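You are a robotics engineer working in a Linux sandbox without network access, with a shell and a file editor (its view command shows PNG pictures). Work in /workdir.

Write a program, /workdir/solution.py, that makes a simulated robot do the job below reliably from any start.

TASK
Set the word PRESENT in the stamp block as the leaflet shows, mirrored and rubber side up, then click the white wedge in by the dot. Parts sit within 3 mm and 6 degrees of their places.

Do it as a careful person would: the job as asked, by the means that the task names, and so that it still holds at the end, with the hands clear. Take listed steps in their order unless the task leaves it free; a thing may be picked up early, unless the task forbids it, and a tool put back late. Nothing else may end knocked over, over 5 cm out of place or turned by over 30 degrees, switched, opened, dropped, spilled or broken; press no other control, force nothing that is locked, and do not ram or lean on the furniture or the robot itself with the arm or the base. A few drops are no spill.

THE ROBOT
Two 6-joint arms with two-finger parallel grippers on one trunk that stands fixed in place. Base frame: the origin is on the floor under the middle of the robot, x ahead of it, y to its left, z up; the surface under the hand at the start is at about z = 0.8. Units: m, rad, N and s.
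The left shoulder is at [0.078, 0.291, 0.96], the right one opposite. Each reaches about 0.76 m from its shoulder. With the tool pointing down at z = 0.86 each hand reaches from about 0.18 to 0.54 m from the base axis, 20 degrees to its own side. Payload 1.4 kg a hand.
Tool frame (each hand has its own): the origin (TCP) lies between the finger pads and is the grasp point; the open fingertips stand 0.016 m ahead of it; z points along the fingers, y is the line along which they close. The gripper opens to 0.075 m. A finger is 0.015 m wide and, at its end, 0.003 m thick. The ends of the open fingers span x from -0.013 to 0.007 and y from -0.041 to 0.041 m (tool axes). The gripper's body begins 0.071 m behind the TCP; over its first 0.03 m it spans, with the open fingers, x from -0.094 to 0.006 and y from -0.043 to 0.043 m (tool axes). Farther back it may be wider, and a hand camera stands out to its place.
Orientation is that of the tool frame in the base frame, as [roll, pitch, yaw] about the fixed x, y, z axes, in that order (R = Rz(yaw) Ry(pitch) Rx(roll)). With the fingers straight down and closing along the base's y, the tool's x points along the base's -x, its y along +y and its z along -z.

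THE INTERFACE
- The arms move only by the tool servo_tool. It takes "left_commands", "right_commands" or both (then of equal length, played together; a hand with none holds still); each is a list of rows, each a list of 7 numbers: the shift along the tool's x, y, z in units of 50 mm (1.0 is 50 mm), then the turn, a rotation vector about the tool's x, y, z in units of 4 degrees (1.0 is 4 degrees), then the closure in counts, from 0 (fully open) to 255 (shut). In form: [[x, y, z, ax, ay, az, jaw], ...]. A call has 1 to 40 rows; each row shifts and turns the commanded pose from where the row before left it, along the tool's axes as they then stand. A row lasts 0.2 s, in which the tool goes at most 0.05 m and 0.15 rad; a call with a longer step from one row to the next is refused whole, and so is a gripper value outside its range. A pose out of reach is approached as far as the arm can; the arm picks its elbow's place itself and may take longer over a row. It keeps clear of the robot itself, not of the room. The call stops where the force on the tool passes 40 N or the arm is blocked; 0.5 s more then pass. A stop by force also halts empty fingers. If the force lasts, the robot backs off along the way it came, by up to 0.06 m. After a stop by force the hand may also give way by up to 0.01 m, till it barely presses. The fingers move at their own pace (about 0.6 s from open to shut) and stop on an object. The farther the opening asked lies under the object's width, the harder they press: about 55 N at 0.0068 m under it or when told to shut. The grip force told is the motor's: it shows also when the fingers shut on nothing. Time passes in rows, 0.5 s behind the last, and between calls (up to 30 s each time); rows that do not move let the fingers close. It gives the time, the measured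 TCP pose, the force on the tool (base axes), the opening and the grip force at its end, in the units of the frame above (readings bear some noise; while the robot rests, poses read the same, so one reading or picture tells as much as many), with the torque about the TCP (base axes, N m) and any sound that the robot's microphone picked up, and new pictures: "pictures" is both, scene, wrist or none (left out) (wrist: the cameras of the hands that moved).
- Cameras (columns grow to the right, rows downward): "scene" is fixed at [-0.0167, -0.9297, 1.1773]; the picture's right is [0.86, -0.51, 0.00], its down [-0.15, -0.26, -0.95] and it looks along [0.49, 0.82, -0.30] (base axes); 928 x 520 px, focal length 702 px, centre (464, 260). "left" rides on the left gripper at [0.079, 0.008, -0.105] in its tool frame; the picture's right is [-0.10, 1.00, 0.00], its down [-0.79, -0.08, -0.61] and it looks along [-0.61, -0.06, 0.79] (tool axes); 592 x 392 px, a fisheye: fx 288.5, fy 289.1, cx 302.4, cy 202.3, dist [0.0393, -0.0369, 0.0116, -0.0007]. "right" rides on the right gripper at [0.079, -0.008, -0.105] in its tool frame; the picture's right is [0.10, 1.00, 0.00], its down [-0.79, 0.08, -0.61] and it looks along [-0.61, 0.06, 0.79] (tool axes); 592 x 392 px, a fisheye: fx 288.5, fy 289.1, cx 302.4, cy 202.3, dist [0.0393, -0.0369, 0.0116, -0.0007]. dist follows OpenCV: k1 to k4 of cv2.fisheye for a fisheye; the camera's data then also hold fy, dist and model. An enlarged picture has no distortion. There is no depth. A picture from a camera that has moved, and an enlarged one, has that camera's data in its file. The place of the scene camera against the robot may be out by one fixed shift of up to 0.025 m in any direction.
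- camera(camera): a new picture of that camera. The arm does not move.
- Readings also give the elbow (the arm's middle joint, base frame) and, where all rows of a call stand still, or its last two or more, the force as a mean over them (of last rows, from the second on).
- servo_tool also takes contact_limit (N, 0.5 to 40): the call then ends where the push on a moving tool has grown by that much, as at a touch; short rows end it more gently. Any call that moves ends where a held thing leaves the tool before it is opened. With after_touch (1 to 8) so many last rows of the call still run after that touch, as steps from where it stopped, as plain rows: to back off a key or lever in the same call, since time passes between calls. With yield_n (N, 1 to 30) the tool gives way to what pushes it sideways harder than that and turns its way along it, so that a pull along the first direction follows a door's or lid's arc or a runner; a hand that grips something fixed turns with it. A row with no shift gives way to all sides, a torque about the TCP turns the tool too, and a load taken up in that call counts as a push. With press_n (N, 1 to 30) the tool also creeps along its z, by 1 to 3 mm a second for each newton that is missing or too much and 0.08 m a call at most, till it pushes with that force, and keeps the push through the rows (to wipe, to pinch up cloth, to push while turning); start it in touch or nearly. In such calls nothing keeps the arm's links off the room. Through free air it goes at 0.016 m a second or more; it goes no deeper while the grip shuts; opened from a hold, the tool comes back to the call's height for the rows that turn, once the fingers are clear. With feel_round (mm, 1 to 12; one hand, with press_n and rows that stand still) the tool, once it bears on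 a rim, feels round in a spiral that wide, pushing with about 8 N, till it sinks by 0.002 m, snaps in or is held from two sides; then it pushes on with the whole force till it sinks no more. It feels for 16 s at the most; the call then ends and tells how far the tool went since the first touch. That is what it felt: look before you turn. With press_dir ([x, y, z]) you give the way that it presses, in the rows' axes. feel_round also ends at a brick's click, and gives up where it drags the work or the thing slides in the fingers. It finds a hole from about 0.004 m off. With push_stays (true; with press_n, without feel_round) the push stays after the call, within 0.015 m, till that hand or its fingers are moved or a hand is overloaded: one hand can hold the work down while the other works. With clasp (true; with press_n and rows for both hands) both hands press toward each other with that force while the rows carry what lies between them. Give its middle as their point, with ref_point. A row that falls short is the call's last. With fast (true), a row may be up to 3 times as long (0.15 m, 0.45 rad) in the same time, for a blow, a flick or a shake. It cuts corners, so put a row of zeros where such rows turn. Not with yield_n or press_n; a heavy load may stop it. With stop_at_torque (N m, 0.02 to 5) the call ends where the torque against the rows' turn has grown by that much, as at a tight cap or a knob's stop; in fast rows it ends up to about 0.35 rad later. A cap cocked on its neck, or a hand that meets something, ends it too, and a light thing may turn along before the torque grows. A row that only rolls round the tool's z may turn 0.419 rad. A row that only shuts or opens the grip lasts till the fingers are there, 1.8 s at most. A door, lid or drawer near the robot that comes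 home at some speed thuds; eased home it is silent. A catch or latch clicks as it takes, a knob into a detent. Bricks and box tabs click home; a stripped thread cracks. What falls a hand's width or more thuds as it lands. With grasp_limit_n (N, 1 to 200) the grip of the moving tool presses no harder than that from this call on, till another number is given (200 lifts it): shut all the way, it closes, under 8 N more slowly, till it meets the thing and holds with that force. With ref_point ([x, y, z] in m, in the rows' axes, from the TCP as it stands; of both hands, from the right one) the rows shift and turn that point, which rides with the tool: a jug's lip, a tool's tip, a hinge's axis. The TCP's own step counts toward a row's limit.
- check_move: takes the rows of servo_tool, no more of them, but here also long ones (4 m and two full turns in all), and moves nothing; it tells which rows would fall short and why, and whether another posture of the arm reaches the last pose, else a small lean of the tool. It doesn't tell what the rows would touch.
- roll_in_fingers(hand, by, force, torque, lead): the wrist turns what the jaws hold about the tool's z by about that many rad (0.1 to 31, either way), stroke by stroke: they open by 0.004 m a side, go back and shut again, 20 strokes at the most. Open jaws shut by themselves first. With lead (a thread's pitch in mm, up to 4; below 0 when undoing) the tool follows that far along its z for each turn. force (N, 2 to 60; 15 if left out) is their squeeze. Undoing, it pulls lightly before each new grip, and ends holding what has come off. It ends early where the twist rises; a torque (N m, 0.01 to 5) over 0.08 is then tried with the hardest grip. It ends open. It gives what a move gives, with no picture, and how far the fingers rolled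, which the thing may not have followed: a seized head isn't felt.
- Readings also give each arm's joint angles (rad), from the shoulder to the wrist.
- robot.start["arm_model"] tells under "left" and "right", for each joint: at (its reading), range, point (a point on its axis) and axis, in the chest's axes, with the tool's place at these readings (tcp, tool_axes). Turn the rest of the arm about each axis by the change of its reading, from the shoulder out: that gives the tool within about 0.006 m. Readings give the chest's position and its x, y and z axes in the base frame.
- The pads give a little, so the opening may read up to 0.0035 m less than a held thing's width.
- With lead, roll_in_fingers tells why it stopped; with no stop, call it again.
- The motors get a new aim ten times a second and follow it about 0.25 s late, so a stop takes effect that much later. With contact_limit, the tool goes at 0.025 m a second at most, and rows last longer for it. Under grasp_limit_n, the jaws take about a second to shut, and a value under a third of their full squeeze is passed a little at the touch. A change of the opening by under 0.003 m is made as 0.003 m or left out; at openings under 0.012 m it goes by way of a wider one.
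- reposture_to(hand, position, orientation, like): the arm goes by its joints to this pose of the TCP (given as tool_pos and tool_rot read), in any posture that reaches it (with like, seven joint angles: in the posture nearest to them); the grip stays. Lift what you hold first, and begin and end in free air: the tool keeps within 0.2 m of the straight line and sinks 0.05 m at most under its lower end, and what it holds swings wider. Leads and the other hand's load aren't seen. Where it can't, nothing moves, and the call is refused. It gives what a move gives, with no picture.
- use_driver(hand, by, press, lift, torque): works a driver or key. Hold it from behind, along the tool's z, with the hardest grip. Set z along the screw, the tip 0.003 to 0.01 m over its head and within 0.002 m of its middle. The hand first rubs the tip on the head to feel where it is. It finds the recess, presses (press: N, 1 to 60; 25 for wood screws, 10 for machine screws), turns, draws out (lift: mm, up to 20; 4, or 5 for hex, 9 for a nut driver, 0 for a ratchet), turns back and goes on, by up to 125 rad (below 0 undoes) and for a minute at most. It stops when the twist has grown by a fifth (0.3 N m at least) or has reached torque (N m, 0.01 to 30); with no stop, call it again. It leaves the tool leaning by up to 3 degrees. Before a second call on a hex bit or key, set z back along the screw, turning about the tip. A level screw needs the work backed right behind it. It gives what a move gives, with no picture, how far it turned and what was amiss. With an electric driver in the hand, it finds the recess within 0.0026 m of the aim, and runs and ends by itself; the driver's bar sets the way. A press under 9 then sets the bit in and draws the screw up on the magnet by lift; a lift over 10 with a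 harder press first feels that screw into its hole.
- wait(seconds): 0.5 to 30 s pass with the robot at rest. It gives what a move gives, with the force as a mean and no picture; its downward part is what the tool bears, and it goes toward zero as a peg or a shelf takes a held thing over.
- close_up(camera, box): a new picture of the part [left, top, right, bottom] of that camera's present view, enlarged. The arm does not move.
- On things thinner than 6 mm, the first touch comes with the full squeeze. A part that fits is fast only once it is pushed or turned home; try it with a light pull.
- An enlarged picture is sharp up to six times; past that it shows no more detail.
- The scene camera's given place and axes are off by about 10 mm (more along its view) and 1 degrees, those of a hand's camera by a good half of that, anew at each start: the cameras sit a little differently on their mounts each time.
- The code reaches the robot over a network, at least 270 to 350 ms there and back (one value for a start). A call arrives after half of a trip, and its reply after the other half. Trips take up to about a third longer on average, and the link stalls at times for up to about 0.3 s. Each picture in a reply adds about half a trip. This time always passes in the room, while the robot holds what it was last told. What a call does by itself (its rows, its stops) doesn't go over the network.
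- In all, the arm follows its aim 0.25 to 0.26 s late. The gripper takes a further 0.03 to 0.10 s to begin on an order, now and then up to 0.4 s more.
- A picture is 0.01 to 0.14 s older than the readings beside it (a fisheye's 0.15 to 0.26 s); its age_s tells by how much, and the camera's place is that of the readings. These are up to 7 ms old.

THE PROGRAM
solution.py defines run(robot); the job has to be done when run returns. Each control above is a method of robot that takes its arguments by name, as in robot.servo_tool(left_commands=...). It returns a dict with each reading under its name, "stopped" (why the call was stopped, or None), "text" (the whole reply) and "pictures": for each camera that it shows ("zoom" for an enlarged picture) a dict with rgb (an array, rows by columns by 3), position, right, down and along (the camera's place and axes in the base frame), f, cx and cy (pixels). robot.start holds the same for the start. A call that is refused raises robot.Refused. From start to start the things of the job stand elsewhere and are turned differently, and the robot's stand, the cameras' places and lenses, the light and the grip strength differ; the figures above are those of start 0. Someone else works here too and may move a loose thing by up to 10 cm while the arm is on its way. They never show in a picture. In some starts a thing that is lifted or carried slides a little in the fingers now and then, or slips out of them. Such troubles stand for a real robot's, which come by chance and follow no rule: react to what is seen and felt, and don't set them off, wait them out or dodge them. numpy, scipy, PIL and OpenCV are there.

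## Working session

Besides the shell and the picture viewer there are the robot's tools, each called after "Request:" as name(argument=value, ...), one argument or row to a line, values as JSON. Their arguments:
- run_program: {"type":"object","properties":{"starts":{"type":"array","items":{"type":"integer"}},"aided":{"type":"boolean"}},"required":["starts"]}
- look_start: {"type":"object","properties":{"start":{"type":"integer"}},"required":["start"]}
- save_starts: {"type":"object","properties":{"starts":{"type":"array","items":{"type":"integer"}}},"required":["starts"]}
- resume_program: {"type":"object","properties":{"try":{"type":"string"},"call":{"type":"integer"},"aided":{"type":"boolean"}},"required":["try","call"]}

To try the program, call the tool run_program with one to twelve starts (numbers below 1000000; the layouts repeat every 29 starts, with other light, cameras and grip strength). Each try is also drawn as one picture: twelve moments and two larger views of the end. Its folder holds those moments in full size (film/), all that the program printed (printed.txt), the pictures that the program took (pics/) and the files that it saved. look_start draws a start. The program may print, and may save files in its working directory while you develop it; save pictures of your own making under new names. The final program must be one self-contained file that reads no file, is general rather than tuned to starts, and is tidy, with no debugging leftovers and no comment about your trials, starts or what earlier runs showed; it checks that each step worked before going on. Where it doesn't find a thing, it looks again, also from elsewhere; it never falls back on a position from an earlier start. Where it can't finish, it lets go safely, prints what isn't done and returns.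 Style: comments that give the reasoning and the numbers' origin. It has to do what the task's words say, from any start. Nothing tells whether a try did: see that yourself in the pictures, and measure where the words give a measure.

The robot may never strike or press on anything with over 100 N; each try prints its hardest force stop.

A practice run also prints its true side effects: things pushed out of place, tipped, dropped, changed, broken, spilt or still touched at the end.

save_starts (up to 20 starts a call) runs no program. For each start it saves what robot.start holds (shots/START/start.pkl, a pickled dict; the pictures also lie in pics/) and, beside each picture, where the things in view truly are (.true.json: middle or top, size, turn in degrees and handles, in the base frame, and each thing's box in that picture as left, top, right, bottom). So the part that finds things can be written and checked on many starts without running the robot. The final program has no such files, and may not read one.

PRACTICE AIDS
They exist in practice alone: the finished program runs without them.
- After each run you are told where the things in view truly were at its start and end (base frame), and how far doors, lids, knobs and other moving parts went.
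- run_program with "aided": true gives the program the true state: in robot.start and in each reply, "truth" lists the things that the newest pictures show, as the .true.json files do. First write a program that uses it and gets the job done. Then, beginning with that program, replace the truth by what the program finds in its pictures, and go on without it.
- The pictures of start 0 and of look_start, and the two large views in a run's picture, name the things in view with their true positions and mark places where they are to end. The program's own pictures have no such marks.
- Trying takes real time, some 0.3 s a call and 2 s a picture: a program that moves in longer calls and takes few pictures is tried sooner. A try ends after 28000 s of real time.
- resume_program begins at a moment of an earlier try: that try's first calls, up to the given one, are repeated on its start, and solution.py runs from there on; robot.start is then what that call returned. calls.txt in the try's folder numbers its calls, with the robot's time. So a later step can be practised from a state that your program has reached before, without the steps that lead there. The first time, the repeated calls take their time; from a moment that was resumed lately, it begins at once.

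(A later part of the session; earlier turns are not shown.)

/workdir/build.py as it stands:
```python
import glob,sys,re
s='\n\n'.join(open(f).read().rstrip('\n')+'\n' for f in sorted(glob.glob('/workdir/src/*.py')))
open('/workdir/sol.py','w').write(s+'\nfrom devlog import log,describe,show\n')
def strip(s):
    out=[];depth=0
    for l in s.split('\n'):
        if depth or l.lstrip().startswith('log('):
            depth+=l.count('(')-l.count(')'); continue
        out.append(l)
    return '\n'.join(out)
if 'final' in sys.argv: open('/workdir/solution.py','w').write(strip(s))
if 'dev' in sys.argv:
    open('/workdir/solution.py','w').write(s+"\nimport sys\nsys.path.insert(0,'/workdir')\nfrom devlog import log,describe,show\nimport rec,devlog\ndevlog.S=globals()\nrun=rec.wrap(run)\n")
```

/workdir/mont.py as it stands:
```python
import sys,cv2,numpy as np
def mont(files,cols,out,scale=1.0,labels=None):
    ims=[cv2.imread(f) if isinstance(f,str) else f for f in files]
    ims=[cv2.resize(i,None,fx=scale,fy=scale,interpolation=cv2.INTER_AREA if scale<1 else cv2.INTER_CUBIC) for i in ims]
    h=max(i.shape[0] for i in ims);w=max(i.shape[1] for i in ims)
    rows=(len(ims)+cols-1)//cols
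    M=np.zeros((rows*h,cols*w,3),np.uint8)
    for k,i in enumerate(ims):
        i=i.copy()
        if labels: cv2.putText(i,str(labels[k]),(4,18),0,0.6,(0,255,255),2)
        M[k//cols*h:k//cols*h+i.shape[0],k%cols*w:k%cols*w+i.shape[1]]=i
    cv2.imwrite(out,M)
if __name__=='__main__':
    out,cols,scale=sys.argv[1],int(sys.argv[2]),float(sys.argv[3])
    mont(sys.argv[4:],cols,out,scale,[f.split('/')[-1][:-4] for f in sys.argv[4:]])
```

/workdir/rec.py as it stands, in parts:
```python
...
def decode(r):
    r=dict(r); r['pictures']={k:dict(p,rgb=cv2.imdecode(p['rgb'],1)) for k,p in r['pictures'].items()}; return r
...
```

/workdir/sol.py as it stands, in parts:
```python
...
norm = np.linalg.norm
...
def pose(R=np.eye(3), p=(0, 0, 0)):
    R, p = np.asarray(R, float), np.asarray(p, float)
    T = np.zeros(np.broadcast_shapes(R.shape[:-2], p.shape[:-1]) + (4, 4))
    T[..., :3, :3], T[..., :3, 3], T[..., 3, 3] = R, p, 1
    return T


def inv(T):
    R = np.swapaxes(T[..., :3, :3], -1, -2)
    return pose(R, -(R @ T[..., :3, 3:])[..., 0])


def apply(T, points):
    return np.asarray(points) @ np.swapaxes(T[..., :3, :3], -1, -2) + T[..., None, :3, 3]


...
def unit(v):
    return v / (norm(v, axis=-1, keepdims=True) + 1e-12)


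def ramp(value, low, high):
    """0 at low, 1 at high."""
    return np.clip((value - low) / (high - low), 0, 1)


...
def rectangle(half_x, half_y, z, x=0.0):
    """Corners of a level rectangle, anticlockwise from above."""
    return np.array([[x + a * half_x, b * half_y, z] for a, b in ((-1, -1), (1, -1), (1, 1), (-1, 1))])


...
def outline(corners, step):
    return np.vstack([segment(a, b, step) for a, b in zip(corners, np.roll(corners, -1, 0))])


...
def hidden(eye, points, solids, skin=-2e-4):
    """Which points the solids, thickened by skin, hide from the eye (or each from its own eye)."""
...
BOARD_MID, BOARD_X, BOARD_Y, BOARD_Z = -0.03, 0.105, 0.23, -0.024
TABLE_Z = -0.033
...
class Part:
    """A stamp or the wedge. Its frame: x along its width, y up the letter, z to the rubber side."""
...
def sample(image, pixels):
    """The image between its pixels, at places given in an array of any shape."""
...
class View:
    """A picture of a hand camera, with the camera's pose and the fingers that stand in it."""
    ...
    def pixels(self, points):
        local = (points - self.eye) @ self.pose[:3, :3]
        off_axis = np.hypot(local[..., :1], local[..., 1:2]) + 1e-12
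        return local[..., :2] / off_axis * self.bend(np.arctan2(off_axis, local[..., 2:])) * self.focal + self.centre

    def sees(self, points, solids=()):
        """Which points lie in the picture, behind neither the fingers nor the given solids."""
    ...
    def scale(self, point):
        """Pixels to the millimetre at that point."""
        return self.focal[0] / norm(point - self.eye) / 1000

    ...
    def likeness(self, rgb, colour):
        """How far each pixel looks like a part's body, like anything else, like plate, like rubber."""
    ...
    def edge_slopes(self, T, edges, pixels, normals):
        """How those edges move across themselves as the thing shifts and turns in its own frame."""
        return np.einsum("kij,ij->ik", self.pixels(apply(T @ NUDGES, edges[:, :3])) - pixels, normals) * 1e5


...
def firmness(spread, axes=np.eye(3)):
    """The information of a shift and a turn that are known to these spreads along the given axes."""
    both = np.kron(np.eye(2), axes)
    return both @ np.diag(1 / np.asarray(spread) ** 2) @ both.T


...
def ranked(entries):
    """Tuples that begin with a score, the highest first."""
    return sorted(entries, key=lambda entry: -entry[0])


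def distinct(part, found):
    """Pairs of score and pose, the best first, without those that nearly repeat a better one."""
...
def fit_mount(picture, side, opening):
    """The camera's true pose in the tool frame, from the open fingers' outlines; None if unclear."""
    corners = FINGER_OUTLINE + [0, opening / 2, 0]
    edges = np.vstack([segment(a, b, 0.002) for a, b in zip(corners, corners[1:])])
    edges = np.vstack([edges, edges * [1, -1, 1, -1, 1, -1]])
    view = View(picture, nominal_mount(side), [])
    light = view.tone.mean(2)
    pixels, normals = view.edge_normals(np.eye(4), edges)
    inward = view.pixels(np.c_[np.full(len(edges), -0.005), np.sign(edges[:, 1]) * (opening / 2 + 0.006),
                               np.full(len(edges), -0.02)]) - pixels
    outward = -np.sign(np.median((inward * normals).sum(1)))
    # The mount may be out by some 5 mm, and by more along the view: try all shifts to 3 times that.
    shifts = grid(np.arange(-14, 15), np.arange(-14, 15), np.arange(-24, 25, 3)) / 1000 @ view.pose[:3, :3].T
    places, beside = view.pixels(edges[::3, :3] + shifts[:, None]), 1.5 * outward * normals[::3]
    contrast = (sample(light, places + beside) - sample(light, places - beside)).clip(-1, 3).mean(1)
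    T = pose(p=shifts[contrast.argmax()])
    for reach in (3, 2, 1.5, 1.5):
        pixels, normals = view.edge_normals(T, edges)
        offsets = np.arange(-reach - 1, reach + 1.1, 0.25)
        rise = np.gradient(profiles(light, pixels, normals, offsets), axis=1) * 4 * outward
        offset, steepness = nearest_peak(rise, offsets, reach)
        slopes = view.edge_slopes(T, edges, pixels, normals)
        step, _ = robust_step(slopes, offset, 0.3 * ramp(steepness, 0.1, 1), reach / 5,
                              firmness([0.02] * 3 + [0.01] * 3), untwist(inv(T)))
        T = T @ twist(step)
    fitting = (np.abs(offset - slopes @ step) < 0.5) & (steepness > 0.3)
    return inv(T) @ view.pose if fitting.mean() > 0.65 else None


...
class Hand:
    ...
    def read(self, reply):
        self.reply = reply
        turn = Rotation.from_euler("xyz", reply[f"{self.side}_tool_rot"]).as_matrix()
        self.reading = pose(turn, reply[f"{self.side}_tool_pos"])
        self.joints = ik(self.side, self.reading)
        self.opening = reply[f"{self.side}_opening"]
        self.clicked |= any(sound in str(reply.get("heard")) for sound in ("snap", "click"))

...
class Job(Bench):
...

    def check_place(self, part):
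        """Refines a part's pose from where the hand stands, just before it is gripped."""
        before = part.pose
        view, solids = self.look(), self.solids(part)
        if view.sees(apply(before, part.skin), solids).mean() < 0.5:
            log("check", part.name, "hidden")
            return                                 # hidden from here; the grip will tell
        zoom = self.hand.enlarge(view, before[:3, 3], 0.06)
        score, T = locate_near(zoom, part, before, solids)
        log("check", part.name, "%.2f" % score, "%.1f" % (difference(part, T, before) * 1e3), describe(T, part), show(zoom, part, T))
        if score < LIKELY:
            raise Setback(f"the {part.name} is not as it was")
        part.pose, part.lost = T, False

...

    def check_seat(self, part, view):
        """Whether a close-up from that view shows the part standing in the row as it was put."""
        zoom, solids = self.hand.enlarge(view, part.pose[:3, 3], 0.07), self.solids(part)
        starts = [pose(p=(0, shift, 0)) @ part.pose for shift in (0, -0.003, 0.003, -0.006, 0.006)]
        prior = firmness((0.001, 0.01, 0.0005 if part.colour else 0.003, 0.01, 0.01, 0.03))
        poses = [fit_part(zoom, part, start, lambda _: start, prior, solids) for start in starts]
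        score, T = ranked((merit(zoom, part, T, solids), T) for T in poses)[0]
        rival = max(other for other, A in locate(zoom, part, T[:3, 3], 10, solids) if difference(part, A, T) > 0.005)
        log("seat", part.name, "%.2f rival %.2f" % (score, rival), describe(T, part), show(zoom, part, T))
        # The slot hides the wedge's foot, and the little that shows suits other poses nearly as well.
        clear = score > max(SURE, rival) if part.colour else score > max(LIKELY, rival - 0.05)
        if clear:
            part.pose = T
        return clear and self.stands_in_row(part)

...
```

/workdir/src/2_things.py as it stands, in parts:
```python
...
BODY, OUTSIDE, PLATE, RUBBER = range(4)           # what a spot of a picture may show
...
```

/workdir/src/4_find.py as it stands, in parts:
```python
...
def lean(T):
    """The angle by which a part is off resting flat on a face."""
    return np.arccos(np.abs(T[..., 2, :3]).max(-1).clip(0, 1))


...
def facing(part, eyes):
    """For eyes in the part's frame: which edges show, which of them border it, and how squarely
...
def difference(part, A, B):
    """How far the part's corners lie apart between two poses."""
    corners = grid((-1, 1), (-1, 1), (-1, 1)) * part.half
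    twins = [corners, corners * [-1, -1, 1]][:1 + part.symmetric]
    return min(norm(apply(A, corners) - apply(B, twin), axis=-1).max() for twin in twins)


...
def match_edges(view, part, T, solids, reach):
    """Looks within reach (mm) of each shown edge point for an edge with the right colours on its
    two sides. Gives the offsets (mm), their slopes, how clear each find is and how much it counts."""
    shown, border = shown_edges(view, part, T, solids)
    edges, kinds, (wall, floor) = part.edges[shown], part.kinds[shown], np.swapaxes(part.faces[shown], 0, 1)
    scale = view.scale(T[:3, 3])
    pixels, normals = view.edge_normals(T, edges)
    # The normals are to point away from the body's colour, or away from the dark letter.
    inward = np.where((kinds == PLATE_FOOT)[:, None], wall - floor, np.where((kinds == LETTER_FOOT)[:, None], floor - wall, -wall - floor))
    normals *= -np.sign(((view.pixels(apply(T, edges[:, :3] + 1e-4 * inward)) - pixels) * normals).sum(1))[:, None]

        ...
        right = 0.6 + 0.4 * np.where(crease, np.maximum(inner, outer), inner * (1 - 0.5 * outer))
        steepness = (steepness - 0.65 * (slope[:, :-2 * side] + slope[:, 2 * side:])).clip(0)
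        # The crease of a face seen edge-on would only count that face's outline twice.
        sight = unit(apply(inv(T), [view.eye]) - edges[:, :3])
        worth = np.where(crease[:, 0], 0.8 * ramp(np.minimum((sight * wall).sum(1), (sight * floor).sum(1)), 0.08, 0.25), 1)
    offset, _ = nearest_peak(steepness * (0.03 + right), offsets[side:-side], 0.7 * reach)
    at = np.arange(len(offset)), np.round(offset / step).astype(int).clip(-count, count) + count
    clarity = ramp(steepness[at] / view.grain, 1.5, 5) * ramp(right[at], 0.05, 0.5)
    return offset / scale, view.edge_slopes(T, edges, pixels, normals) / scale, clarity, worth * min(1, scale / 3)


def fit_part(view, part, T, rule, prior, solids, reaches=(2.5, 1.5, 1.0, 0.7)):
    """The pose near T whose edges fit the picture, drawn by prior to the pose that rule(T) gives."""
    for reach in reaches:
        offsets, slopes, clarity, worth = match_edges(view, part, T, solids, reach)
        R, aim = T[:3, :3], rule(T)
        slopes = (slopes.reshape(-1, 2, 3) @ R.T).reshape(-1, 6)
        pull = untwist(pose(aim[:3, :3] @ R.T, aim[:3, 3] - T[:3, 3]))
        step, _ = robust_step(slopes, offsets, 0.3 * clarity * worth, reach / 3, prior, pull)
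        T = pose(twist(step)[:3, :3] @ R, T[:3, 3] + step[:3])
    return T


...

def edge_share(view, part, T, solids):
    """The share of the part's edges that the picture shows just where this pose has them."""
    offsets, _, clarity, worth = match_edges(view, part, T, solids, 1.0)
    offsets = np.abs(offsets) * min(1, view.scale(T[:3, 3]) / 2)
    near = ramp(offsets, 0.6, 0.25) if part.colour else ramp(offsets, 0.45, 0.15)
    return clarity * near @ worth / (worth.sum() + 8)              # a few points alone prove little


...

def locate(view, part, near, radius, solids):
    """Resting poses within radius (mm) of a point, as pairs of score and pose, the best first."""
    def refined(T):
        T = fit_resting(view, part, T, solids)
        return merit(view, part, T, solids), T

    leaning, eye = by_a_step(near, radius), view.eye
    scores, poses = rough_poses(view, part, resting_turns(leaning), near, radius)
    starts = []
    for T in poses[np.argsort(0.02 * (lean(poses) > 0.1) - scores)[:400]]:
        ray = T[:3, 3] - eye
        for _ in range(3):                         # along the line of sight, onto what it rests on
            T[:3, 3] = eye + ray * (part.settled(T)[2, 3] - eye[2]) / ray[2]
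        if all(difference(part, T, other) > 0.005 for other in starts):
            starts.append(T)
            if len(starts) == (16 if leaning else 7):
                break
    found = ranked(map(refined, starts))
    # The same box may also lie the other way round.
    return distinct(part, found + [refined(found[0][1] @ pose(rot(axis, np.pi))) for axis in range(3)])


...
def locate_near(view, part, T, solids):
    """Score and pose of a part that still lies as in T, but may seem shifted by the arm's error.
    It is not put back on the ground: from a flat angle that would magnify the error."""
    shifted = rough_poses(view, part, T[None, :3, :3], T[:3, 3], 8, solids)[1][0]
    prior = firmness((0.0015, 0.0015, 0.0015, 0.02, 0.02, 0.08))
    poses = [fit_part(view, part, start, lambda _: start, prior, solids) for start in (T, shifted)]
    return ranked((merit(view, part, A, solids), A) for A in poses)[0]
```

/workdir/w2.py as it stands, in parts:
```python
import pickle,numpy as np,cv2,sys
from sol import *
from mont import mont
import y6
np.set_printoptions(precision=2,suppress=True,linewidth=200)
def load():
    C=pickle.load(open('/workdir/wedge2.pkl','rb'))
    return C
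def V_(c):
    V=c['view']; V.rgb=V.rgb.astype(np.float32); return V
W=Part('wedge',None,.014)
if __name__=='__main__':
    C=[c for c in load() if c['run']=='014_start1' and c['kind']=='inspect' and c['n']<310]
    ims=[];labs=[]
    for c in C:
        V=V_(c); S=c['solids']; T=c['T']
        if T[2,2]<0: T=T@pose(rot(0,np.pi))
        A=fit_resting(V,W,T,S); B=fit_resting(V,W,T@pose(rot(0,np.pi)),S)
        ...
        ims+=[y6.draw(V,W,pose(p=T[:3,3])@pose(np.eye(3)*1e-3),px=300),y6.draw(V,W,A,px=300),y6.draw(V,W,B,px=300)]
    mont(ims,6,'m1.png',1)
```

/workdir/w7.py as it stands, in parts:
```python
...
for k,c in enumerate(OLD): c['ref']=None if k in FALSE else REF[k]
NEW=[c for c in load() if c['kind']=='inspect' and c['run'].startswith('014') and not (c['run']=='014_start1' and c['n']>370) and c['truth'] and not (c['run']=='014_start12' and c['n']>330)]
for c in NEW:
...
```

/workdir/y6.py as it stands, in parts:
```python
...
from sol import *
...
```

```bash
cd /workdir; python3 - <<'EOF'
s=open('src/4_find.py').read()
a=s.index('def edge_share'); b=s.index('def locate(')
s=s[:a]+'''def count_edges(view, part, T, solids):
    """How many of the part's edge points the picture shows just where this pose has them, how
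    many it plainly lacks, and how many are in view. Along the ground, edges may fade in the shade."""
    points, offsets, _, clarity, worth = match_edges(view, part, T, solids, 1.0)
    offsets = np.abs(offsets) * min(1, view.scale(T[:3, 3]) / 2)
    near = ramp(offsets, 0.6, 0.25) if part.colour else ramp(offsets, 0.45, 0.15)
    raised = points[:, 2] > apply(T, part.skin)[:, 2].min() + 0.0012
    return clarity * near @ worth, (1 - clarity) * raised @ worth, worth.sum()


def edge_share(view, part, T, solids):
    found, _, total = count_edges(view, part, T, solids)
    return found / (total + 8)                     # a few points alone prove little


def face_share(view, part, T, solids):
    """The share of a stamp's faces that show in their colours, which have to end at its outline."""
    _, border, weights = facing(part, apply(inv(T), [view.eye])[0])
    rim = apply(T, part.edges[border, :3])
    ahead, outward = unit(T[:3, 3] - view.eye), rim - T[:3, 3]
    points = np.vstack([apply(T, part.spots), rim + 0.0015 * unit(outward - np.outer(outward @ ahead, ahead))])
    shows, weights = np.r_[part.shows, np.full(len(rim), OUTSIDE)], np.r_[weights, np.full(len(rim), 0.5)]
    right = view.likeness(sample(view.rgb, view.pixels(points)), part.colour)[shows, np.arange(len(points))]
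    weights *= view.sees(points, solids) * min(1, view.scale(T[:3, 3]) / 3)
    return right @ weights / (weights.sum() + 4)


def merit(view, part, T, solids):
    """One score for a resting pose. Leaning is less likely than lying flat."""
    if part.colour:                                # faces count only as far as edges bear them out
        edges = edge_share(view, part, T, solids)
        score = (edges + min(face_share(view, part, T, solids), edges + 0.25)) / 2
    else:
        # Either way round the wedge shares its box's edges, so a share would let a pose that leaves
        # the taper unexplained do as well. Hence a sum, scaled to the range of the stamps' scores.
        found, lacking, _ = count_edges(view, part, T, solids)
        score = 0.31 + (found - 0.7 * lacking) / 140
    return score - 0.03 * (lean(T) > 0.1)


'''+s[b:]
s=s.replace('''    two sides. Gives the offsets (mm), their slopes, how clear each find is and how much it counts."""''','''    two sides. Gives the points, the offsets (mm), their slopes, how clear each find is and how much
    it counts."""''')
s=s.replace('''    return offset / scale, view.edge_slopes(T, edges, pixels, normals) / scale, clarity, worth * min(1, scale / 3)''','''    slopes = view.edge_slopes(T, edges, pixels, normals)
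    return apply(T, edges[:, :3]), offset / scale, slopes / scale, clarity, worth * min(1, scale / 3)''')
s=s.replace("offsets, slopes, clarity, worth = match_edges(view, part, T, solids, reach)","_, offsets, slopes, clarity, worth = match_edges(view, part, T, solids, reach)")
open('src/4_find.py','w').write(s)
EOF
python3 build.py; cat > w14.py <<'EOF'
from w2 import *
import y6
ALL=[c for c in load()]+[c for c in y6.load() if c['run'].startswith('011')]
ims=[];labs=[]
P=[];H=[]
for c in ALL:
    V=V_(c); S=c['solids']; part=W
    if c['run']=='014_start12' and c['n']>330: continue
    if c['kind']=='check_seat':
        starts = [pose(p=(0, shift, 0)) @ c['prior'] for shift in (0, -0.003, 0.003, -0.006, 0.006)]
        prior = firmness((0.001, 0.01, 0.003, 0.01, 0.01, 0.03))
        poses = [fit_part(V, part, start, lambda _: start, prior, S) for start in starts]
        score, T = max(((merit(V, part, T, S), T) for T in poses), key=lambda pair: pair[0])
        rival,A = max(((other,A) for other, A in locate(V, part, T[:3, 3], 10, S) if difference(part, A, T) > 0.005), key=lambda p:p[0])
        print('%s:%d %.2f %.2f'%(c['run'][2:].replace('_start','/'),c['n'],score,rival),'z %.1f'%(T[2,3]*1e3),c['truth']['tilt'],end=' | ')
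    if c['kind']=='check_place':
        s,T=locate_near(V,W,c['prior'],S); P.append((s,'%s:%d %.2f %.1f %d'%(c['run'][2:].replace('_start','/'),c['n'],s,norm(T[:3,3]-c['truth']['c'])*1e3,c['truth']['tilt'])))
print('\n',len(P),np.percentile([p[0] for p in P],[10,50,90]),[p[1] for p in sorted(P)[:16]])
EOF
time python3 w14.py
```

```text
Still running in the background as job /tmp/bash_jobs.1000/c6db9ba361ae (pid 10882).
```

```bash
free -m; ps aux --sort=-rss | head -4 | cut -c1-200; cat /tmp/bash_jobs.1000/c6db9ba361ae/stdout | tail -5; cat /tmp/bash_jobs.1000/c6db9ba361ae/stderr
```

```text
               total        used        free      shared  buff/cache   available
Mem:            3984        3901          83          13          55          83
Swap:              0           0           0
USER       PID %CPU %MEM    VSZ   RSS TTY      STAT START   TIME COMMAND
root         1  0.5  0.3  67104 14788 ?        S<Ll 09:36   2:26 /process_api --firecracker-init --addr 0.0.0.0:2024 --max-ws-buffer-size 32768 --block-local-connections --log-vsock-port 5002 --contro
agent    10956 18.3  0.1   7112  4212 ?        R    17:14   0:21 ps aux --sort=-rss
```

```bash
cd /workdir; cat > w15.py <<'EOF'
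import pickle,numpy as np
with open('wedges.pkl','wb') as f:
    C=pickle.load(open('wedge2.pkl','rb'))
    for c in C: pickle.dump(c,f)
    del C
    for c in pickle.load(open('/tmp/wedge.pkl','rb')):
        if c['run'].startswith('011'): pickle.dump(c,f)
EOF
python3 w15.py; cat > wl.py <<'EOF'
import pickle,numpy as np
import sol
def stream(kinds=None):
    f=open('/workdir/wedges.pkl','rb')
    while True:
        try: c=pickle.load(f)
        except EOFError: return
        if kinds and c['kind'] not in kinds: continue
        if c['run']=='014_start12' and c['n']>330: continue
        c['view'].rgb=c['view'].rgb.astype(np.float32); c['id']='%s:%d'%(c['run'][1:].replace('_start','/'),c['n']); yield c
EOF
cat > w14.py <<'EOF'
from sol import *
from wl import stream
W=Part('wedge',None,.014); P=[]
for c in stream(('check_seat','check_place')):
    V=c['view']; S=c['solids']; part=W
    if c['kind']=='check_seat':
        starts = [pose(p=(0, shift, 0)) @ c['prior'] for shift in (0, -0.003, 0.003, -0.006, 0.006)]
        prior = firmness((0.001, 0.01, 0.003, 0.01, 0.01, 0.03))
        poses = [fit_part(V, part, start, lambda _: start, prior, S) for start in starts]
        score, T = max(((merit(V, part, T, S), T) for T in poses), key=lambda pair: pair[0])
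        rival,A = max(((other,A) for other, A in locate(V, part, T[:3, 3], 10, S) if difference(part, A, T) > 0.005), key=lambda p:p[0])
        print(c['id'],'%.2f %.2f'%(score,rival),'z %.1f'%(T[2,3]*1e3),c['truth']['tilt'],end=' | ',flush=True)
    else:
        s,T=locate_near(V,W,c['prior'],S); P.append((s,c['id']+' %.2f %.1f %d'%(s,norm(T[:3,3]-c['truth']['c'])*1e3,c['truth']['tilt'])))
print('\n',len(P),np.percentile([p[0] for p in P],[10,50,90]),[p[1] for p in sorted(P)[:16]])
EOF
time timeout 400 python3 w14.py
```

```text
12/10:435 0.57 0.57 z 2.8 0 | 12/10:445 0.57 0.54 z 3.1 0 | 12/10:473 0.58 0.58 z 2.9 0 | 12/10:493 0.57 0.56 z 3.1 0 | 12/13:351 0.58 0.51 z 2.0 0 | 12/13:361 0.55 0.57 z 1.6 0 | 12/13:379 0.52 0.50 z 0.4 0 | 12/15:336 0.63 0.55 z 1.6 0 | 12/15:347 0.62 0.54 z 1.5 0 | 12/15:368 0.58 0.52 z 1.6 0 | 12/15:388 0.58 0.51 z 1.2 0 | 12/15:407 0.53 0.51 z 1.4 0 | 12/16:347 0.57 0.51 z 2.4 0 | 12/16:357 0.57 0.53 z 2.9 0 | 12/16:401 0.61 0.50 z 2.6 0 | 12/16:423 0.58 0.58 z 2.0 0 | 12/16:450 0.56 0.50 z 1.0 0 | 12/19:413 0.57 0.55 z 2.1 0 | 12/19:423 0.57 0.49 z 2.8 0 | 12/19:445 0.57 0.54 z 2.4 0 | 12/19:466 0.51 0.55 z 2.3 0 | 12/19:487 0.57 0.56 z 1.5 0 | 12/19:505 0.55 0.51 z 1.0 0 | 12/22:430 0.58 0.56 z 2.4 0 | 12/22:440 0.45 0.39 z 1.8 0 | 12/22:458 0.43 0.42 z 3.0 0 | 12/23:432 0.57 0.49 z 2.7 0 | 12/23:442 0.57 0.48 z 3.1 0 | 12/23:457 0.58 0.53 z 1.3 0 | 12/23:471 0.28 0.49 z 1.4 0 | 12/23:538 0.28 0.49 z 0.9 0 | 12/27:352 0.57 0.54 z 2.9 0 | 12/27:362 0.57 0.53 z 2.8 0 | 12/27:382 0.60 0.51 z 0.2 0 | 12/28:367 0.55 0.54 z 2.2 0 | 12/28:377 0.53 0.54 z 1.5 0 | 12/28:396 0.55 0.52 z 1.3 0 | 12/6:397 0.57 0.52 z 3.2 0 | 12/6:407 0.57 0.55 z 2.7 0 | 12/6:441 0.31 0.29 z 4.2 0 | 14/0:418 0.59 0.56 z 3.5 0 | 14/0:428 0.57 0.49 z 2.2 0 | 14/0:445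 0.57 0.52 z 3.4 0 | 14/1:331 0.51 0.77 z -1.5 180 | 14/1:350 0.72 0.69 z 7.1 180 | 14/1:353 0.72 0.82 z 7.4 180 | 14/1:356 0.62 0.67 z 7.9 180 | 14/1:383 0.62 0.64 z 7.3 180 | 14/1:387 0.72 0.79 z 6.6 180 | 14/1:405 0.39 0.73 z 7.0 161 | 14/1:408 0.27 0.84 z 4.8 161 | 14/1:411 0.34 0.58 z 6.6 161 | 14/1:464 0.49 0.72 z 2.1 148 | 14/18:422 0.63 0.58 z 1.8 0 | 14/18:432 0.57 0.48 z 4.3 0 | 14/18:459 0.45 0.52 z 3.2 0 | 14/18:465 0.57 0.55 z 1.9 0 | 14/2:461 0.59 0.54 z 2.6 0 | 14/2:471 0.57 0.48 z 3.5 0 | 14/2:492 0.54 0.53 z 1.3 0 | 14/21:347 0.57 0.53 z 2.0 0 | 14/21:357 0.57 0.51 z 2.7 0 | 14/21:381 0.53 0.49 z 0.8 0 | 14/21:384 0.58 0.59 z 0.7 0 | 14/23:458 0.57 0.55 z 2.3 0 | 14/23:468 0.57 0.48 z 3.0 0 | 14/23:489 0.57 0.53 z 2.5 0 | 14/24:393 0.62 0.51 z 1.8 0 | 14/24:403 0.57 0.50 z 2.4 0 | 14/24:427 0.51 0.56 z 2.6 0 | 14/26:680 0.57 0.56 z 3.6 0 | 14/26:690 0.60 0.54 z 1.6 0 | 14/26:707 0.59 0.53 z 2.1 0 | 14/26:712 0.56 0.46 z 1.0 0 | 14/3:391 0.58 0.44 z 1.7 0 | 14/3:402 0.57 0.53 z 0.9 0 | 14/3:419 0.61 0.48 z 0.3 0 | 14/6:388 0.62 0.51 z 2.0 0 | 14/6:398 0.57 0.52 z 2.7 0 | 14/6:415 0.57 0.55 z 2.0 0 | 11/14:424 0.64 0.59 z 2.9 0 | 11/14:435 0.48 0.49 z 0.3 0 | 11/14:455 0.49 0.49 z 0.0 0 | 11/2:710 0.63 0.56 z 2.1 0 | 11/2:719 0.63 0.51 z 0.6 0 | 11/20:602 0.61 0.49 z 3.1 0 | 11/20:612 0.57 0.49 z 1.0 0 | 11/25:540 0.63 0.55 z 2.7 0 | 11/25:551 0.54 0.48 z 1.0 0 | 11/8:358 0.64 0.53 z 2.5 0 | 11/8:367 0.55 0.54 z 1.8 0 | 
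 155 [0.524 0.708 0.774] ['11/18:389 0.25 15.1 90', '12/22:376 0.27 5.8 90', '11/25:456 0.38 6.2 0', '11/25:460 0.39 6.3 0', '11/20:442 0.40 1.1 90', '14/18:366 0.44 1.8 90', '11/25:386 0.48 1.7 90', '14/1:285 0.48 3.2 180', '14/21:327 0.48 1.7 90', '12/28:327 0.49 1.8 90', '12/23:414 0.50 1.2 90', '11/8:317 0.51 1.5 90', '14/1:281 0.51 1.7 180', '12/16:328 0.51 3.8 90', '14/1:438 0.52 3.2 161', '14/1:420 0.52 2.7 161']
real	1m1.530s
user	1m0.562s
sys	0m1.156s
```

```bash
cd /workdir; python3 - <<'EOF'
s=open('src/4_find.py').read()
s=s.replace('''        # Either way round the wedge shares its box's edges, so a share would let a pose that leaves
        # the taper unexplained do as well. Hence a sum, scaled to the range of the stamps' scores.
        found, lacking, _ = count_edges(view, part, T, solids)
        score = 0.31 + (found - 0.7 * lacking) / 140
''','''        # The wedge's box fits either way round, and by shares it would do as well to leave the taper
        # unexplained. Hence a sum, scaled to the stamps' scores and for how much of it is hidden.
        found, lacking, _ = count_edges(view, part, T, solids)
        score = 0.31 + (found - 0.7 * lacking) / (70 + 70 * view.sees(apply(T, part.skin), solids).mean())
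''')
open('src/4_find.py','w').write(s)
EOF
python3 build.py; time timeout 400 python3 w14.py; grep -h " check " runs/01[24]_start*/log.txt | grep -v wedge | grep -v hidden | awk '$5<0.62{print $4,$5,$6,$14,$15,$16,$17}' | sort -k2 -n | head -30
```

```text
12/10:435 0.57 0.63 z 2.8 0 | 12/10:445 0.58 0.60 z 3.1 0 | 12/10:473 0.64 0.66 z 2.9 0 | 12/10:493 0.59 0.61 z 3.1 0 | 12/13:351 0.61 0.54 z 2.0 0 | 12/13:361 0.63 0.63 z 1.6 0 | 12/13:379 0.60 0.51 z 0.4 0 | 12/15:336 0.67 0.60 z 1.6 0 | 12/15:347 0.66 0.60 z 1.5 0 | 12/15:368 0.66 0.57 z 1.6 0 | 12/15:388 0.60 0.61 z 1.2 0 | 12/15:407 0.59 0.60 z 1.2 0 | 12/16:347 0.58 0.56 z 2.4 0 | 12/16:357 0.58 0.54 z 2.9 0 | 12/16:401 0.64 0.59 z 2.6 0 | 12/16:423 0.65 0.65 z 1.9 0 | 12/16:450 0.64 0.55 z 1.0 0 | 12/19:413 0.58 0.58 z 2.1 0 | 12/19:423 0.58 0.51 z 2.8 0 | 12/19:445 0.64 0.60 z 2.4 0 | 12/19:466 0.58 0.62 z 2.3 0 | 12/19:487 0.65 0.60 z 1.5 0 | 12/19:505 0.62 0.57 z 1.0 0 | 12/22:430 0.67 0.61 z 2.4 0 | 12/22:440 0.52 0.46 z 1.8 0 | 12/22:458 0.48 0.47 z 3.0 0 | 12/23:432 0.57 0.52 z 2.7 0 | 12/23:442 0.58 0.52 z 3.1 0 | 12/23:457 0.66 0.60 z 1.3 0 | 12/23:471 0.25 0.53 z 1.4 0 | 12/23:538 0.27 0.54 z 0.9 0 | 12/27:352 0.57 0.61 z 2.9 0 | 12/27:362 0.57 0.59 z 2.8 0 | 12/27:382 0.67 0.55 z 0.2 0 | 12/28:367 0.64 0.60 z 2.2 0 | 12/28:377 0.60 0.56 z 1.5 0 | 12/28:396 0.61 0.54 z 1.3 0 | 12/6:397 0.57 0.52 z 3.2 0 | 12/6:407 0.58 0.62 z 2.7 0 | 12/6:441 0.30 0.29 z 4.2 0 | 14/0:418 0.59 0.57 z 1.3 0 | 14/0:428 0.58 0.51 z 2.2 0 | 14/0:445 0.57 0.59 z 3.4 0 | 14/1:331 0.55 0.77 z -1.5 180 | 14/1:350 0.72 0.69 z 7.1 180 | 14/1:353 0.72 0.82 z 7.4 180 | 14/1:356 0.65 0.69 z 7.9 180 | 14/1:383 0.63 0.64 z 7.3 180 | 14/1:387 0.74 0.79 z 6.6 180 | 14/1:405 0.40 0.73 z 7.0 161 | 14/1:408 0.26 0.85 z 4.8 161 | 14/1:411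 0.34 0.61 z 6.6 161 | 14/1:464 0.53 0.75 z 2.1 148 | 14/18:422 0.68 0.63 z 1.8 0 | 14/18:432 0.57 0.55 z 4.3 0 | 14/18:459 0.50 0.54 z 3.2 0 | 14/18:465 0.57 0.61 z 1.9 0 | 14/2:461 0.60 0.56 z 2.6 0 | 14/2:471 0.57 0.51 z 3.5 0 | 14/2:492 0.57 0.55 z 1.3 0 | 14/21:347 0.57 0.56 z 2.0 0 | 14/21:357 0.58 0.54 z 2.7 0 | 14/21:381 0.60 0.54 z 0.8 0 | 14/21:384 0.62 0.62 z 0.7 0 | 14/23:458 0.58 0.59 z 2.3 0 | 14/23:468 0.57 0.51 z 3.0 0 | 14/23:489 0.57 0.61 z 2.5 0 | 14/24:393 0.62 0.53 z 1.8 0 | 14/24:403 0.58 0.58 z 2.4 0 | 14/24:427 0.56 0.59 z 2.6 0 | 14/26:680 0.57 0.58 z 3.6 0 | 14/26:690 0.61 0.61 z 1.6 0 | 14/26:707 0.61 0.55 z 2.1 0 | 14/26:712 0.63 0.51 z 1.0 0 | 14/3:391 0.68 0.48 z 1.7 0 | 14/3:402 0.65 0.58 z 0.9 0 | 14/3:419 0.69 0.52 z 0.3 0 | 14/6:388 0.63 0.53 z 2.0 0 | 14/6:398 0.58 0.55 z 2.7 0 | 14/6:415 0.57 0.59 z 2.0 0 | 11/14:424 0.68 0.63 z 2.9 0 | 11/14:435 0.51 0.57 z 0.3 0 | 11/14:455 0.53 0.57 z 0.0 0 | 11/2:710 0.67 0.67 z 2.1 0 | 11/2:719 0.67 0.58 z 0.6 0 | 11/20:602 0.65 0.53 z 3.1 0 | 11/20:612 0.61 0.53 z 1.0 0 | 11/25:540 0.67 0.62 z 2.7 0 | 11/25:551 0.57 0.53 z 1.0 0 | 11/8:358 0.68 0.58 z 2.5 0 | 11/8:367 0.58 0.56 z 1.8 0 | 
 155 [0.529 0.721 0.777] ['11/18:389 0.25 15.1 90', '12/22:376 0.27 5.8 90', '11/25:456 0.40 6.2 0', '11/25:460 0.40 6.3 0', '11/20:442 0.43 1.1 90', '14/18:366 0.47 1.8 90', '14/21:327 0.48 1.7 90', '14/1:285 0.49 3.2 180', '12/28:327 0.49 1.8 90', '12/23:414 0.50 1.2 90', '11/25:386 0.50 1.7 90', '11/8:317 0.51 1.5 90', '14/1:281 0.51 1.7 180', '12/16:328 0.51 3.8 90', '14/1:438 0.53 3.2 161', '12/10:415 0.53 1.3 90']
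E 0.13 4.9 ERR [ 4.7 71.4
N 0.13 0.2 ERR [ 93.7 -24.4
N 0.50 3.0 ERR [-12.9 13. 6.4]
S 0.52 0.6 ERR [-0.1 0.3 1.3]
N 0.56 4.3 ERR [-14.1 12.3 3.8]
S 0.58 0.4 ERR [1. 0.5 0.8]
real	1m2.528s
user	1m1.696s
sys	0m0.988s
```

```bash
cd /workdir; python3 - <<'EOF'
s=open('src/4_find.py').read()
s=s.replace('''        # unexplained. Hence a sum, scaled to the stamps' scores and for how much of it is hidden.
        found, lacking, _ = count_edges(view, part, T, solids)
        score = 0.31 + (found - 0.7 * lacking) / (70 + 70 * view.sees(apply(T, part.skin), solids).mean())
''','''        # unexplained. Hence a sum, scaled so that its top's 36 points alone come to 0.6.
        found, lacking, _ = count_edges(view, part, T, solids)
        score = 0.34 + (found - lacking) / 140
''')
open('src/4_find.py','w').write(s)
EOF
python3 build.py; time timeout 400 python3 w14.py; cat > w16.py <<'EOF'
# wide views: rank of the true wedge among the paper hints
from sol import *
import rec,pickle
from wl import stream
W=Part('wedge',None,.014); cur=None; seen=set()
for c in stream(('inspect',)):
    t=c['truth']
    if not t or t['c'][2]>-.02 and abs(t['c'][0]+.03)<.1 or c['run'] in seen: continue
    seen.add(c['run'])
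    L=rec.load('runs/'+c['run']); r=rec.decode(L[c['n']-1][2]); del L
    V=View(list(r['pictures'].values())[0],c['view'].pose,c['view'].fingers); V.board_colour=c['board']; S=c['solids']
    strip = outline(rectangle(BOARD_X + 0.022, BOARD_Y + 0.022, TABLE_Z + 0.008, BOARD_MID), 0.033)[:, :3]
    strip = strip[V.sees(strip, S) & (norm(strip - V.eye, axis=1) < 0.3)]
    found = distinct(W,[locate(V, W, place, 24, S)[0] for place in strip])
    print(c['id'],(t['c']*1e3).round(),'scale %.1f'%V.scale(t['c']),['%.2f%s'%(s,'*'*int(norm(T[:3,3]-t['c'])<.012)) for s,T in found[:7]],flush=True)
EOF
timeout 500 python3 w16.py
```

```text
12/10:435 0.60 0.60 z 2.8 0 | 12/10:445 0.60 0.57 z 3.1 0 | 12/10:473 0.61 0.61 z 2.9 0 | 12/10:493 0.60 0.59 z 3.1 0 | 12/13:351 0.61 0.52 z 2.0 0 | 12/13:361 0.58 0.59 z 1.6 0 | 12/13:379 0.54 0.52 z 0.4 0 | 12/15:336 0.66 0.54 z 1.6 0 | 12/15:347 0.64 0.57 z 1.5 0 | 12/15:368 0.61 0.55 z 1.6 0 | 12/15:388 0.61 0.54 z 1.2 0 | 12/15:407 0.56 0.54 z 1.4 0 | 12/16:347 0.60 0.50 z 2.4 0 | 12/16:357 0.60 0.54 z 2.9 0 | 12/16:401 0.62 0.53 z 2.6 0 | 12/16:423 0.60 0.61 z 2.0 0 | 12/16:450 0.59 0.53 z 1.0 0 | 12/19:413 0.60 0.56 z 2.1 0 | 12/19:423 0.60 0.49 z 2.8 0 | 12/19:445 0.60 0.57 z 2.4 0 | 12/19:466 0.54 0.58 z 2.3 0 | 12/19:487 0.60 0.59 z 1.5 0 | 12/19:505 0.58 0.53 z 1.0 0 | 12/22:430 0.60 0.59 z 2.4 0 | 12/22:440 0.48 0.42 z 1.8 0 | 12/22:458 0.45 0.43 z 3.0 0 | 12/23:432 0.60 0.50 z 2.7 0 | 12/23:442 0.60 0.50 z 3.1 0 | 12/23:457 0.61 0.55 z 1.3 0 | 12/23:471 0.27 0.51 z 1.4 0 | 12/23:538 0.28 0.52 z 0.9 0 | 12/27:352 0.60 0.57 z 2.9 0 | 12/27:362 0.60 0.56 z 2.8 0 | 12/27:382 0.63 0.52 z 0.2 0 | 12/28:367 0.57 0.56 z 2.2 0 | 12/28:377 0.55 0.56 z 1.5 0 | 12/28:396 0.57 0.54 z 1.3 0 | 12/6:397 0.60 0.52 z 3.2 0 | 12/6:407 0.60 0.58 z 2.7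 0 | 12/6:441 0.28 0.26 z 4.2 0 | 14/0:418 0.62 0.57 z 3.5 0 | 14/0:428 0.60 0.50 z 2.2 0 | 14/0:445 0.60 0.55 z 3.4 0 | 14/1:331 0.52 0.79 z -1.5 180 | 14/1:350 0.75 0.70 z 7.1 180 | 14/1:353 0.75 0.84 z 7.4 180 | 14/1:356 0.65 0.69 z 7.9 180 | 14/1:383 0.65 0.64 z 7.3 180 | 14/1:387 0.75 0.82 z 6.6 180 | 14/1:405 0.39 0.75 z 7.0 161 | 14/1:408 0.23 0.87 z 4.8 161 | 14/1:411 0.31 0.59 z 6.6 161 | 14/1:464 0.52 0.75 z 2.1 148 | 14/18:422 0.66 0.61 z 1.8 0 | 14/18:432 0.60 0.49 z 4.3 0 | 14/18:459 0.48 0.54 z 3.2 0 | 14/18:465 0.60 0.58 z 1.9 0 | 14/2:461 0.62 0.57 z 2.6 0 | 14/2:471 0.60 0.50 z 3.5 0 | 14/2:492 0.57 0.56 z 1.3 0 | 14/21:347 0.60 0.53 z 2.0 0 | 14/21:357 0.60 0.51 z 2.7 0 | 14/21:381 0.56 0.52 z 0.8 0 | 14/21:384 0.61 0.62 z 0.7 0 | 14/23:458 0.60 0.57 z 2.3 0 | 14/23:468 0.60 0.49 z 3.0 0 | 14/23:489 0.60 0.56 z 2.5 0 | 14/24:393 0.65 0.53 z 1.8 0 | 14/24:403 0.60 0.51 z 2.4 0 | 14/24:427 0.54 0.59 z 2.6 0 | 14/26:680 0.60 0.58 z 3.6 0 | 14/26:690 0.63 0.57 z 1.6 0 | 14/26:707 0.62 0.54 z 2.1 0 | 14/26:712 0.58 0.48 z 1.0 0 | 14/3:391 0.61 0.44 z 1.7 0 | 14/3:402 0.60 0.55 z 0.9 0 | 14/3:419 0.64 0.49 z 0.3 0 | 14/6:388 0.65 0.53 z 2.0 0 | 14/6:398 0.60 0.52 z 2.7 0 | 14/6:415 0.60 0.56 z 2.0 0 | 11/14:424 0.67 0.62 z 2.9 0 | 11/14:435 0.51 0.51 z 0.3 0 | 11/14:455 0.52 0.51 z 0.0 0 | 11/2:710 0.66 0.58 z 2.1 0 | 11/2:719 0.66 0.54 z 0.6 0 | 11/20:602 0.64 0.48 z 3.1 0 | 11/20:612 0.59 0.51 z 1.0 0 | 11/25:540 0.66 0.57 z 2.7 0 | 11/25:551 0.57 0.49 z 1.0 0 | 11/8:358 0.67 0.53 z 2.5 0 | 11/8:367 0.57 0.55 z 1.8 0 | 
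 155 [0.554 0.733 0.801] ['11/18:389 0.21 15.1 90', '12/22:376 0.23 5.8 90', '11/25:456 0.37 6.2 0', '11/25:460 0.38 6.3 0', '11/20:442 0.41 1.1 90', '14/18:366 0.45 1.8 90', '14/1:285 0.47 3.2 180', '11/25:386 0.49 1.7 90', '12/28:327 0.50 1.8 90', '14/21:327 0.51 1.7 90', '14/1:281 0.52 1.7 180', '14/1:438 0.53 3.2 161', '12/23:414 0.53 1.2 90', '11/8:317 0.54 1.5 90', '12/16:328 0.54 3.8 90', '14/1:420 0.55 2.7 161']
14/1:272 [  91. -146.  -23.] scale 1.4 ['0.46*', '0.34', '0.32', '0.31', '0.30', '0.29', '0.28']
14/2:382 [  85. -146.  -21.] scale 1.7 ['0.30', '0.29', '0.29*', '0.25']
14/21:297 [  83. -130.  -21.] scale 1.7 ['0.42*', '0.37', '0.35', '0.32', '0.30', '0.30', '0.28']
14/26:623 [ 88. -56. -22.] scale 1.1 ['0.31', '0.29', '0.26', '0.26', '0.26', '0.26', '0.23']
11/2:394 [  85. -146.  -21.] scale 1.6 ['0.44*', '0.38', '0.27', '0.26', '0.25']
11/21:357 [  83. -130.  -21.] scale 1.7 ['0.42*', '0.36', '0.36', '0.34', '0.32', '0.28', '0.28']
11/7:391 [  89. -150.  -24.] scale 1.1 ['0.35', '0.34', '0.34', '0.33*', '0.32', '0.29', '0.28']
11/8:310 [  85. -115.  -21.] scale 1.7 ['0.35', '0.35', '0.34', '0.33*', '0.33', '0.31', '0.29']
real	0m58.146s
user	0m56.951s
sys	0m1.352s
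```

```bash
cd /workdir; cat > w17.py <<'EOF'
from sol import *
import sol,rec,pickle,os
from wl import stream
W=Part('wedge',None,.014); seen=set()
if not os.path.exists('wide.pkl'):
  out=[]
  for c in stream(('inspect',)):
    t=c['truth']
    if not t or t['c'][2]>-.02 and abs(t['c'][0]+.03)<.1 or norm(t['c']-c['T'][:3,3])>.02: continue
    if c['run'] not in seen: L=None; L=rec.load('runs/'+c['run']); seen.add(c['run'])
    r=rec.decode(L[c['n']-1][2]); p=list(r['pictures'].values())[0]
    if p.get('model')=='fisheye': out.append((c['id'],p,c['view'].pose,c['view'].fingers,c['board'],c['solids'],t['c']))
  pickle.dump(out,open('wide.pkl','wb'))
for id_,p,P,F,B,S,tc in pickle.load(open('wide.pkl','rb')):
    V=View(p,P,F); V.board_colour=B
    strip = outline(rectangle(BOARD_X + 0.022, BOARD_Y + 0.022, TABLE_Z + 0.008, BOARD_MID), 0.033)[:, :3]
    strip = strip[V.sees(strip, S) & (norm(strip - V.eye, axis=1) < 0.3)]
    al=[(count_edges(V,W,T,S),T) for place in strip for _,T in locate(V, W, place, 24, S)]
    s=id_+' sc %.1f'%V.scale(tc)
    for name,fn in (('f-l',lambda f,l,t:f-l),('f-.3l',lambda f,l,t:f-.3*l),('f',lambda f,l,t:f),('share',lambda f,l,t:50*f/(t+8))):
        tr=max([fn(*e) for e,T in al if norm(T[:3,3]-tc)<.014],default=-9); fl=[]
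        for v,T in ranked((fn(*e),T) for e,T in al if norm(T[:3,3]-tc)>=.014):
            if all(norm(T[:3,3]-o[:3,3])>.014 for _,o in fl): fl.append((v,T))
        s+=' | %s %.0f/%.0f r%d'%(name,tr,fl[0][0],sum(v>tr for v,_ in fl))
    print(s,flush=True)
EOF
timeout 550 python3 w17.py
```

```text
14/1:272 sc 1.4 | f-l 17/5 r0 | f-.3l 22/12 r0 | f 25/15 r0 | share 25/19 r0
14/1:275 sc 1.7 | f-l 15/-0 r0 | f-.3l 23/8 r0 | f 26/13 r0 | share 24/16 r0
14/1:278 sc 1.7 | f-l 22/10 r0 | f-.3l 28/17 r0 | f 31/23 r0 | share 28/23 r0
14/2:382 sc 1.7 | f-l -3/-4 r0 | f-.3l 13/7 r0 | f 20/14 r0 | share 18/14 r0
14/2:385 sc 1.8 | f-l 10/-3 r0 | f-.3l 15/9 r0 | f 18/14 r0 | share 20/18 r0
14/2:388 sc 1.7 | f-l -6/4 r14 | f-.3l 12/13 r1 | f 20/17 r0 | share 18/19 r2
14/21:297 sc 1.7 | f-l 15/8 r0 | f-.3l 21/12 r0 | f 24/14 r0 | share 24/23 r0
14/26:623 sc 1.1 | f-l -8/-3 r3 | f-.3l 3/4 r3 | f 8/8 r0 | share 11/13 r2
14/26:626 sc 1.1 | f-l -0/-2 r0 | f-.3l 6/6 r0 | f 10/9 r0 | share 15/14 r0
11/2:394 sc 1.6 | f-l 18/6 r0 | f-.3l 25/11 r0 | f 28/13 r0 | share 30/17 r0
11/2:397 sc 1.7 | f-l -6/2 r9 | f-.3l 8/7 r0 | f 14/13 r0 | share 15/17 r1
11/21:357 sc 1.7 | f-l 15/7 r0 | f-.3l 21/12 r0 | f 24/14 r0 | share 24/22 r0
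11/21:375 sc 1.7 | f-l 21/6 r0 | f-.3l 27/11 r0 | f 30/16 r0 | share 28/20 r0
11/21:380 sc 1.7 | f-l 27/6 r0 | f-.3l 32/11 r0 | f 34/16 r0 | share 31/20 r0
11/21:400 sc 1.7 | f-l 21/8 r0 | f-.3l 26/12 r0 | f 29/15 r0 | share 27/21 r0
11/21:405 sc 1.7 | f-l 24/6 r0 | f-.3l 28/13 r0 | f 29/17 r0 | share 28/18 r0
11/7:391 sc 1.1 | f-l 3/6 r1 | f-.3l 7/11 r4 | f 10/15 r5 | share 17/19 r3
11/7:396 sc 1.2 | f-l 6/6 r0 | f-.3l 12/11 r0 | f 15/14 r0 | share 21/20 r0
11/7:508 sc 1.1 | f-l 7/4 r0 | f-.3l 12/9 r0 | f 14/12 r0 | share 21/18 r0
11/8:310 sc 1.7 | f-l 3/6 r2 | f-.3l 16/14 r0 | f 21/17 r0 | share 19/20 r1
```

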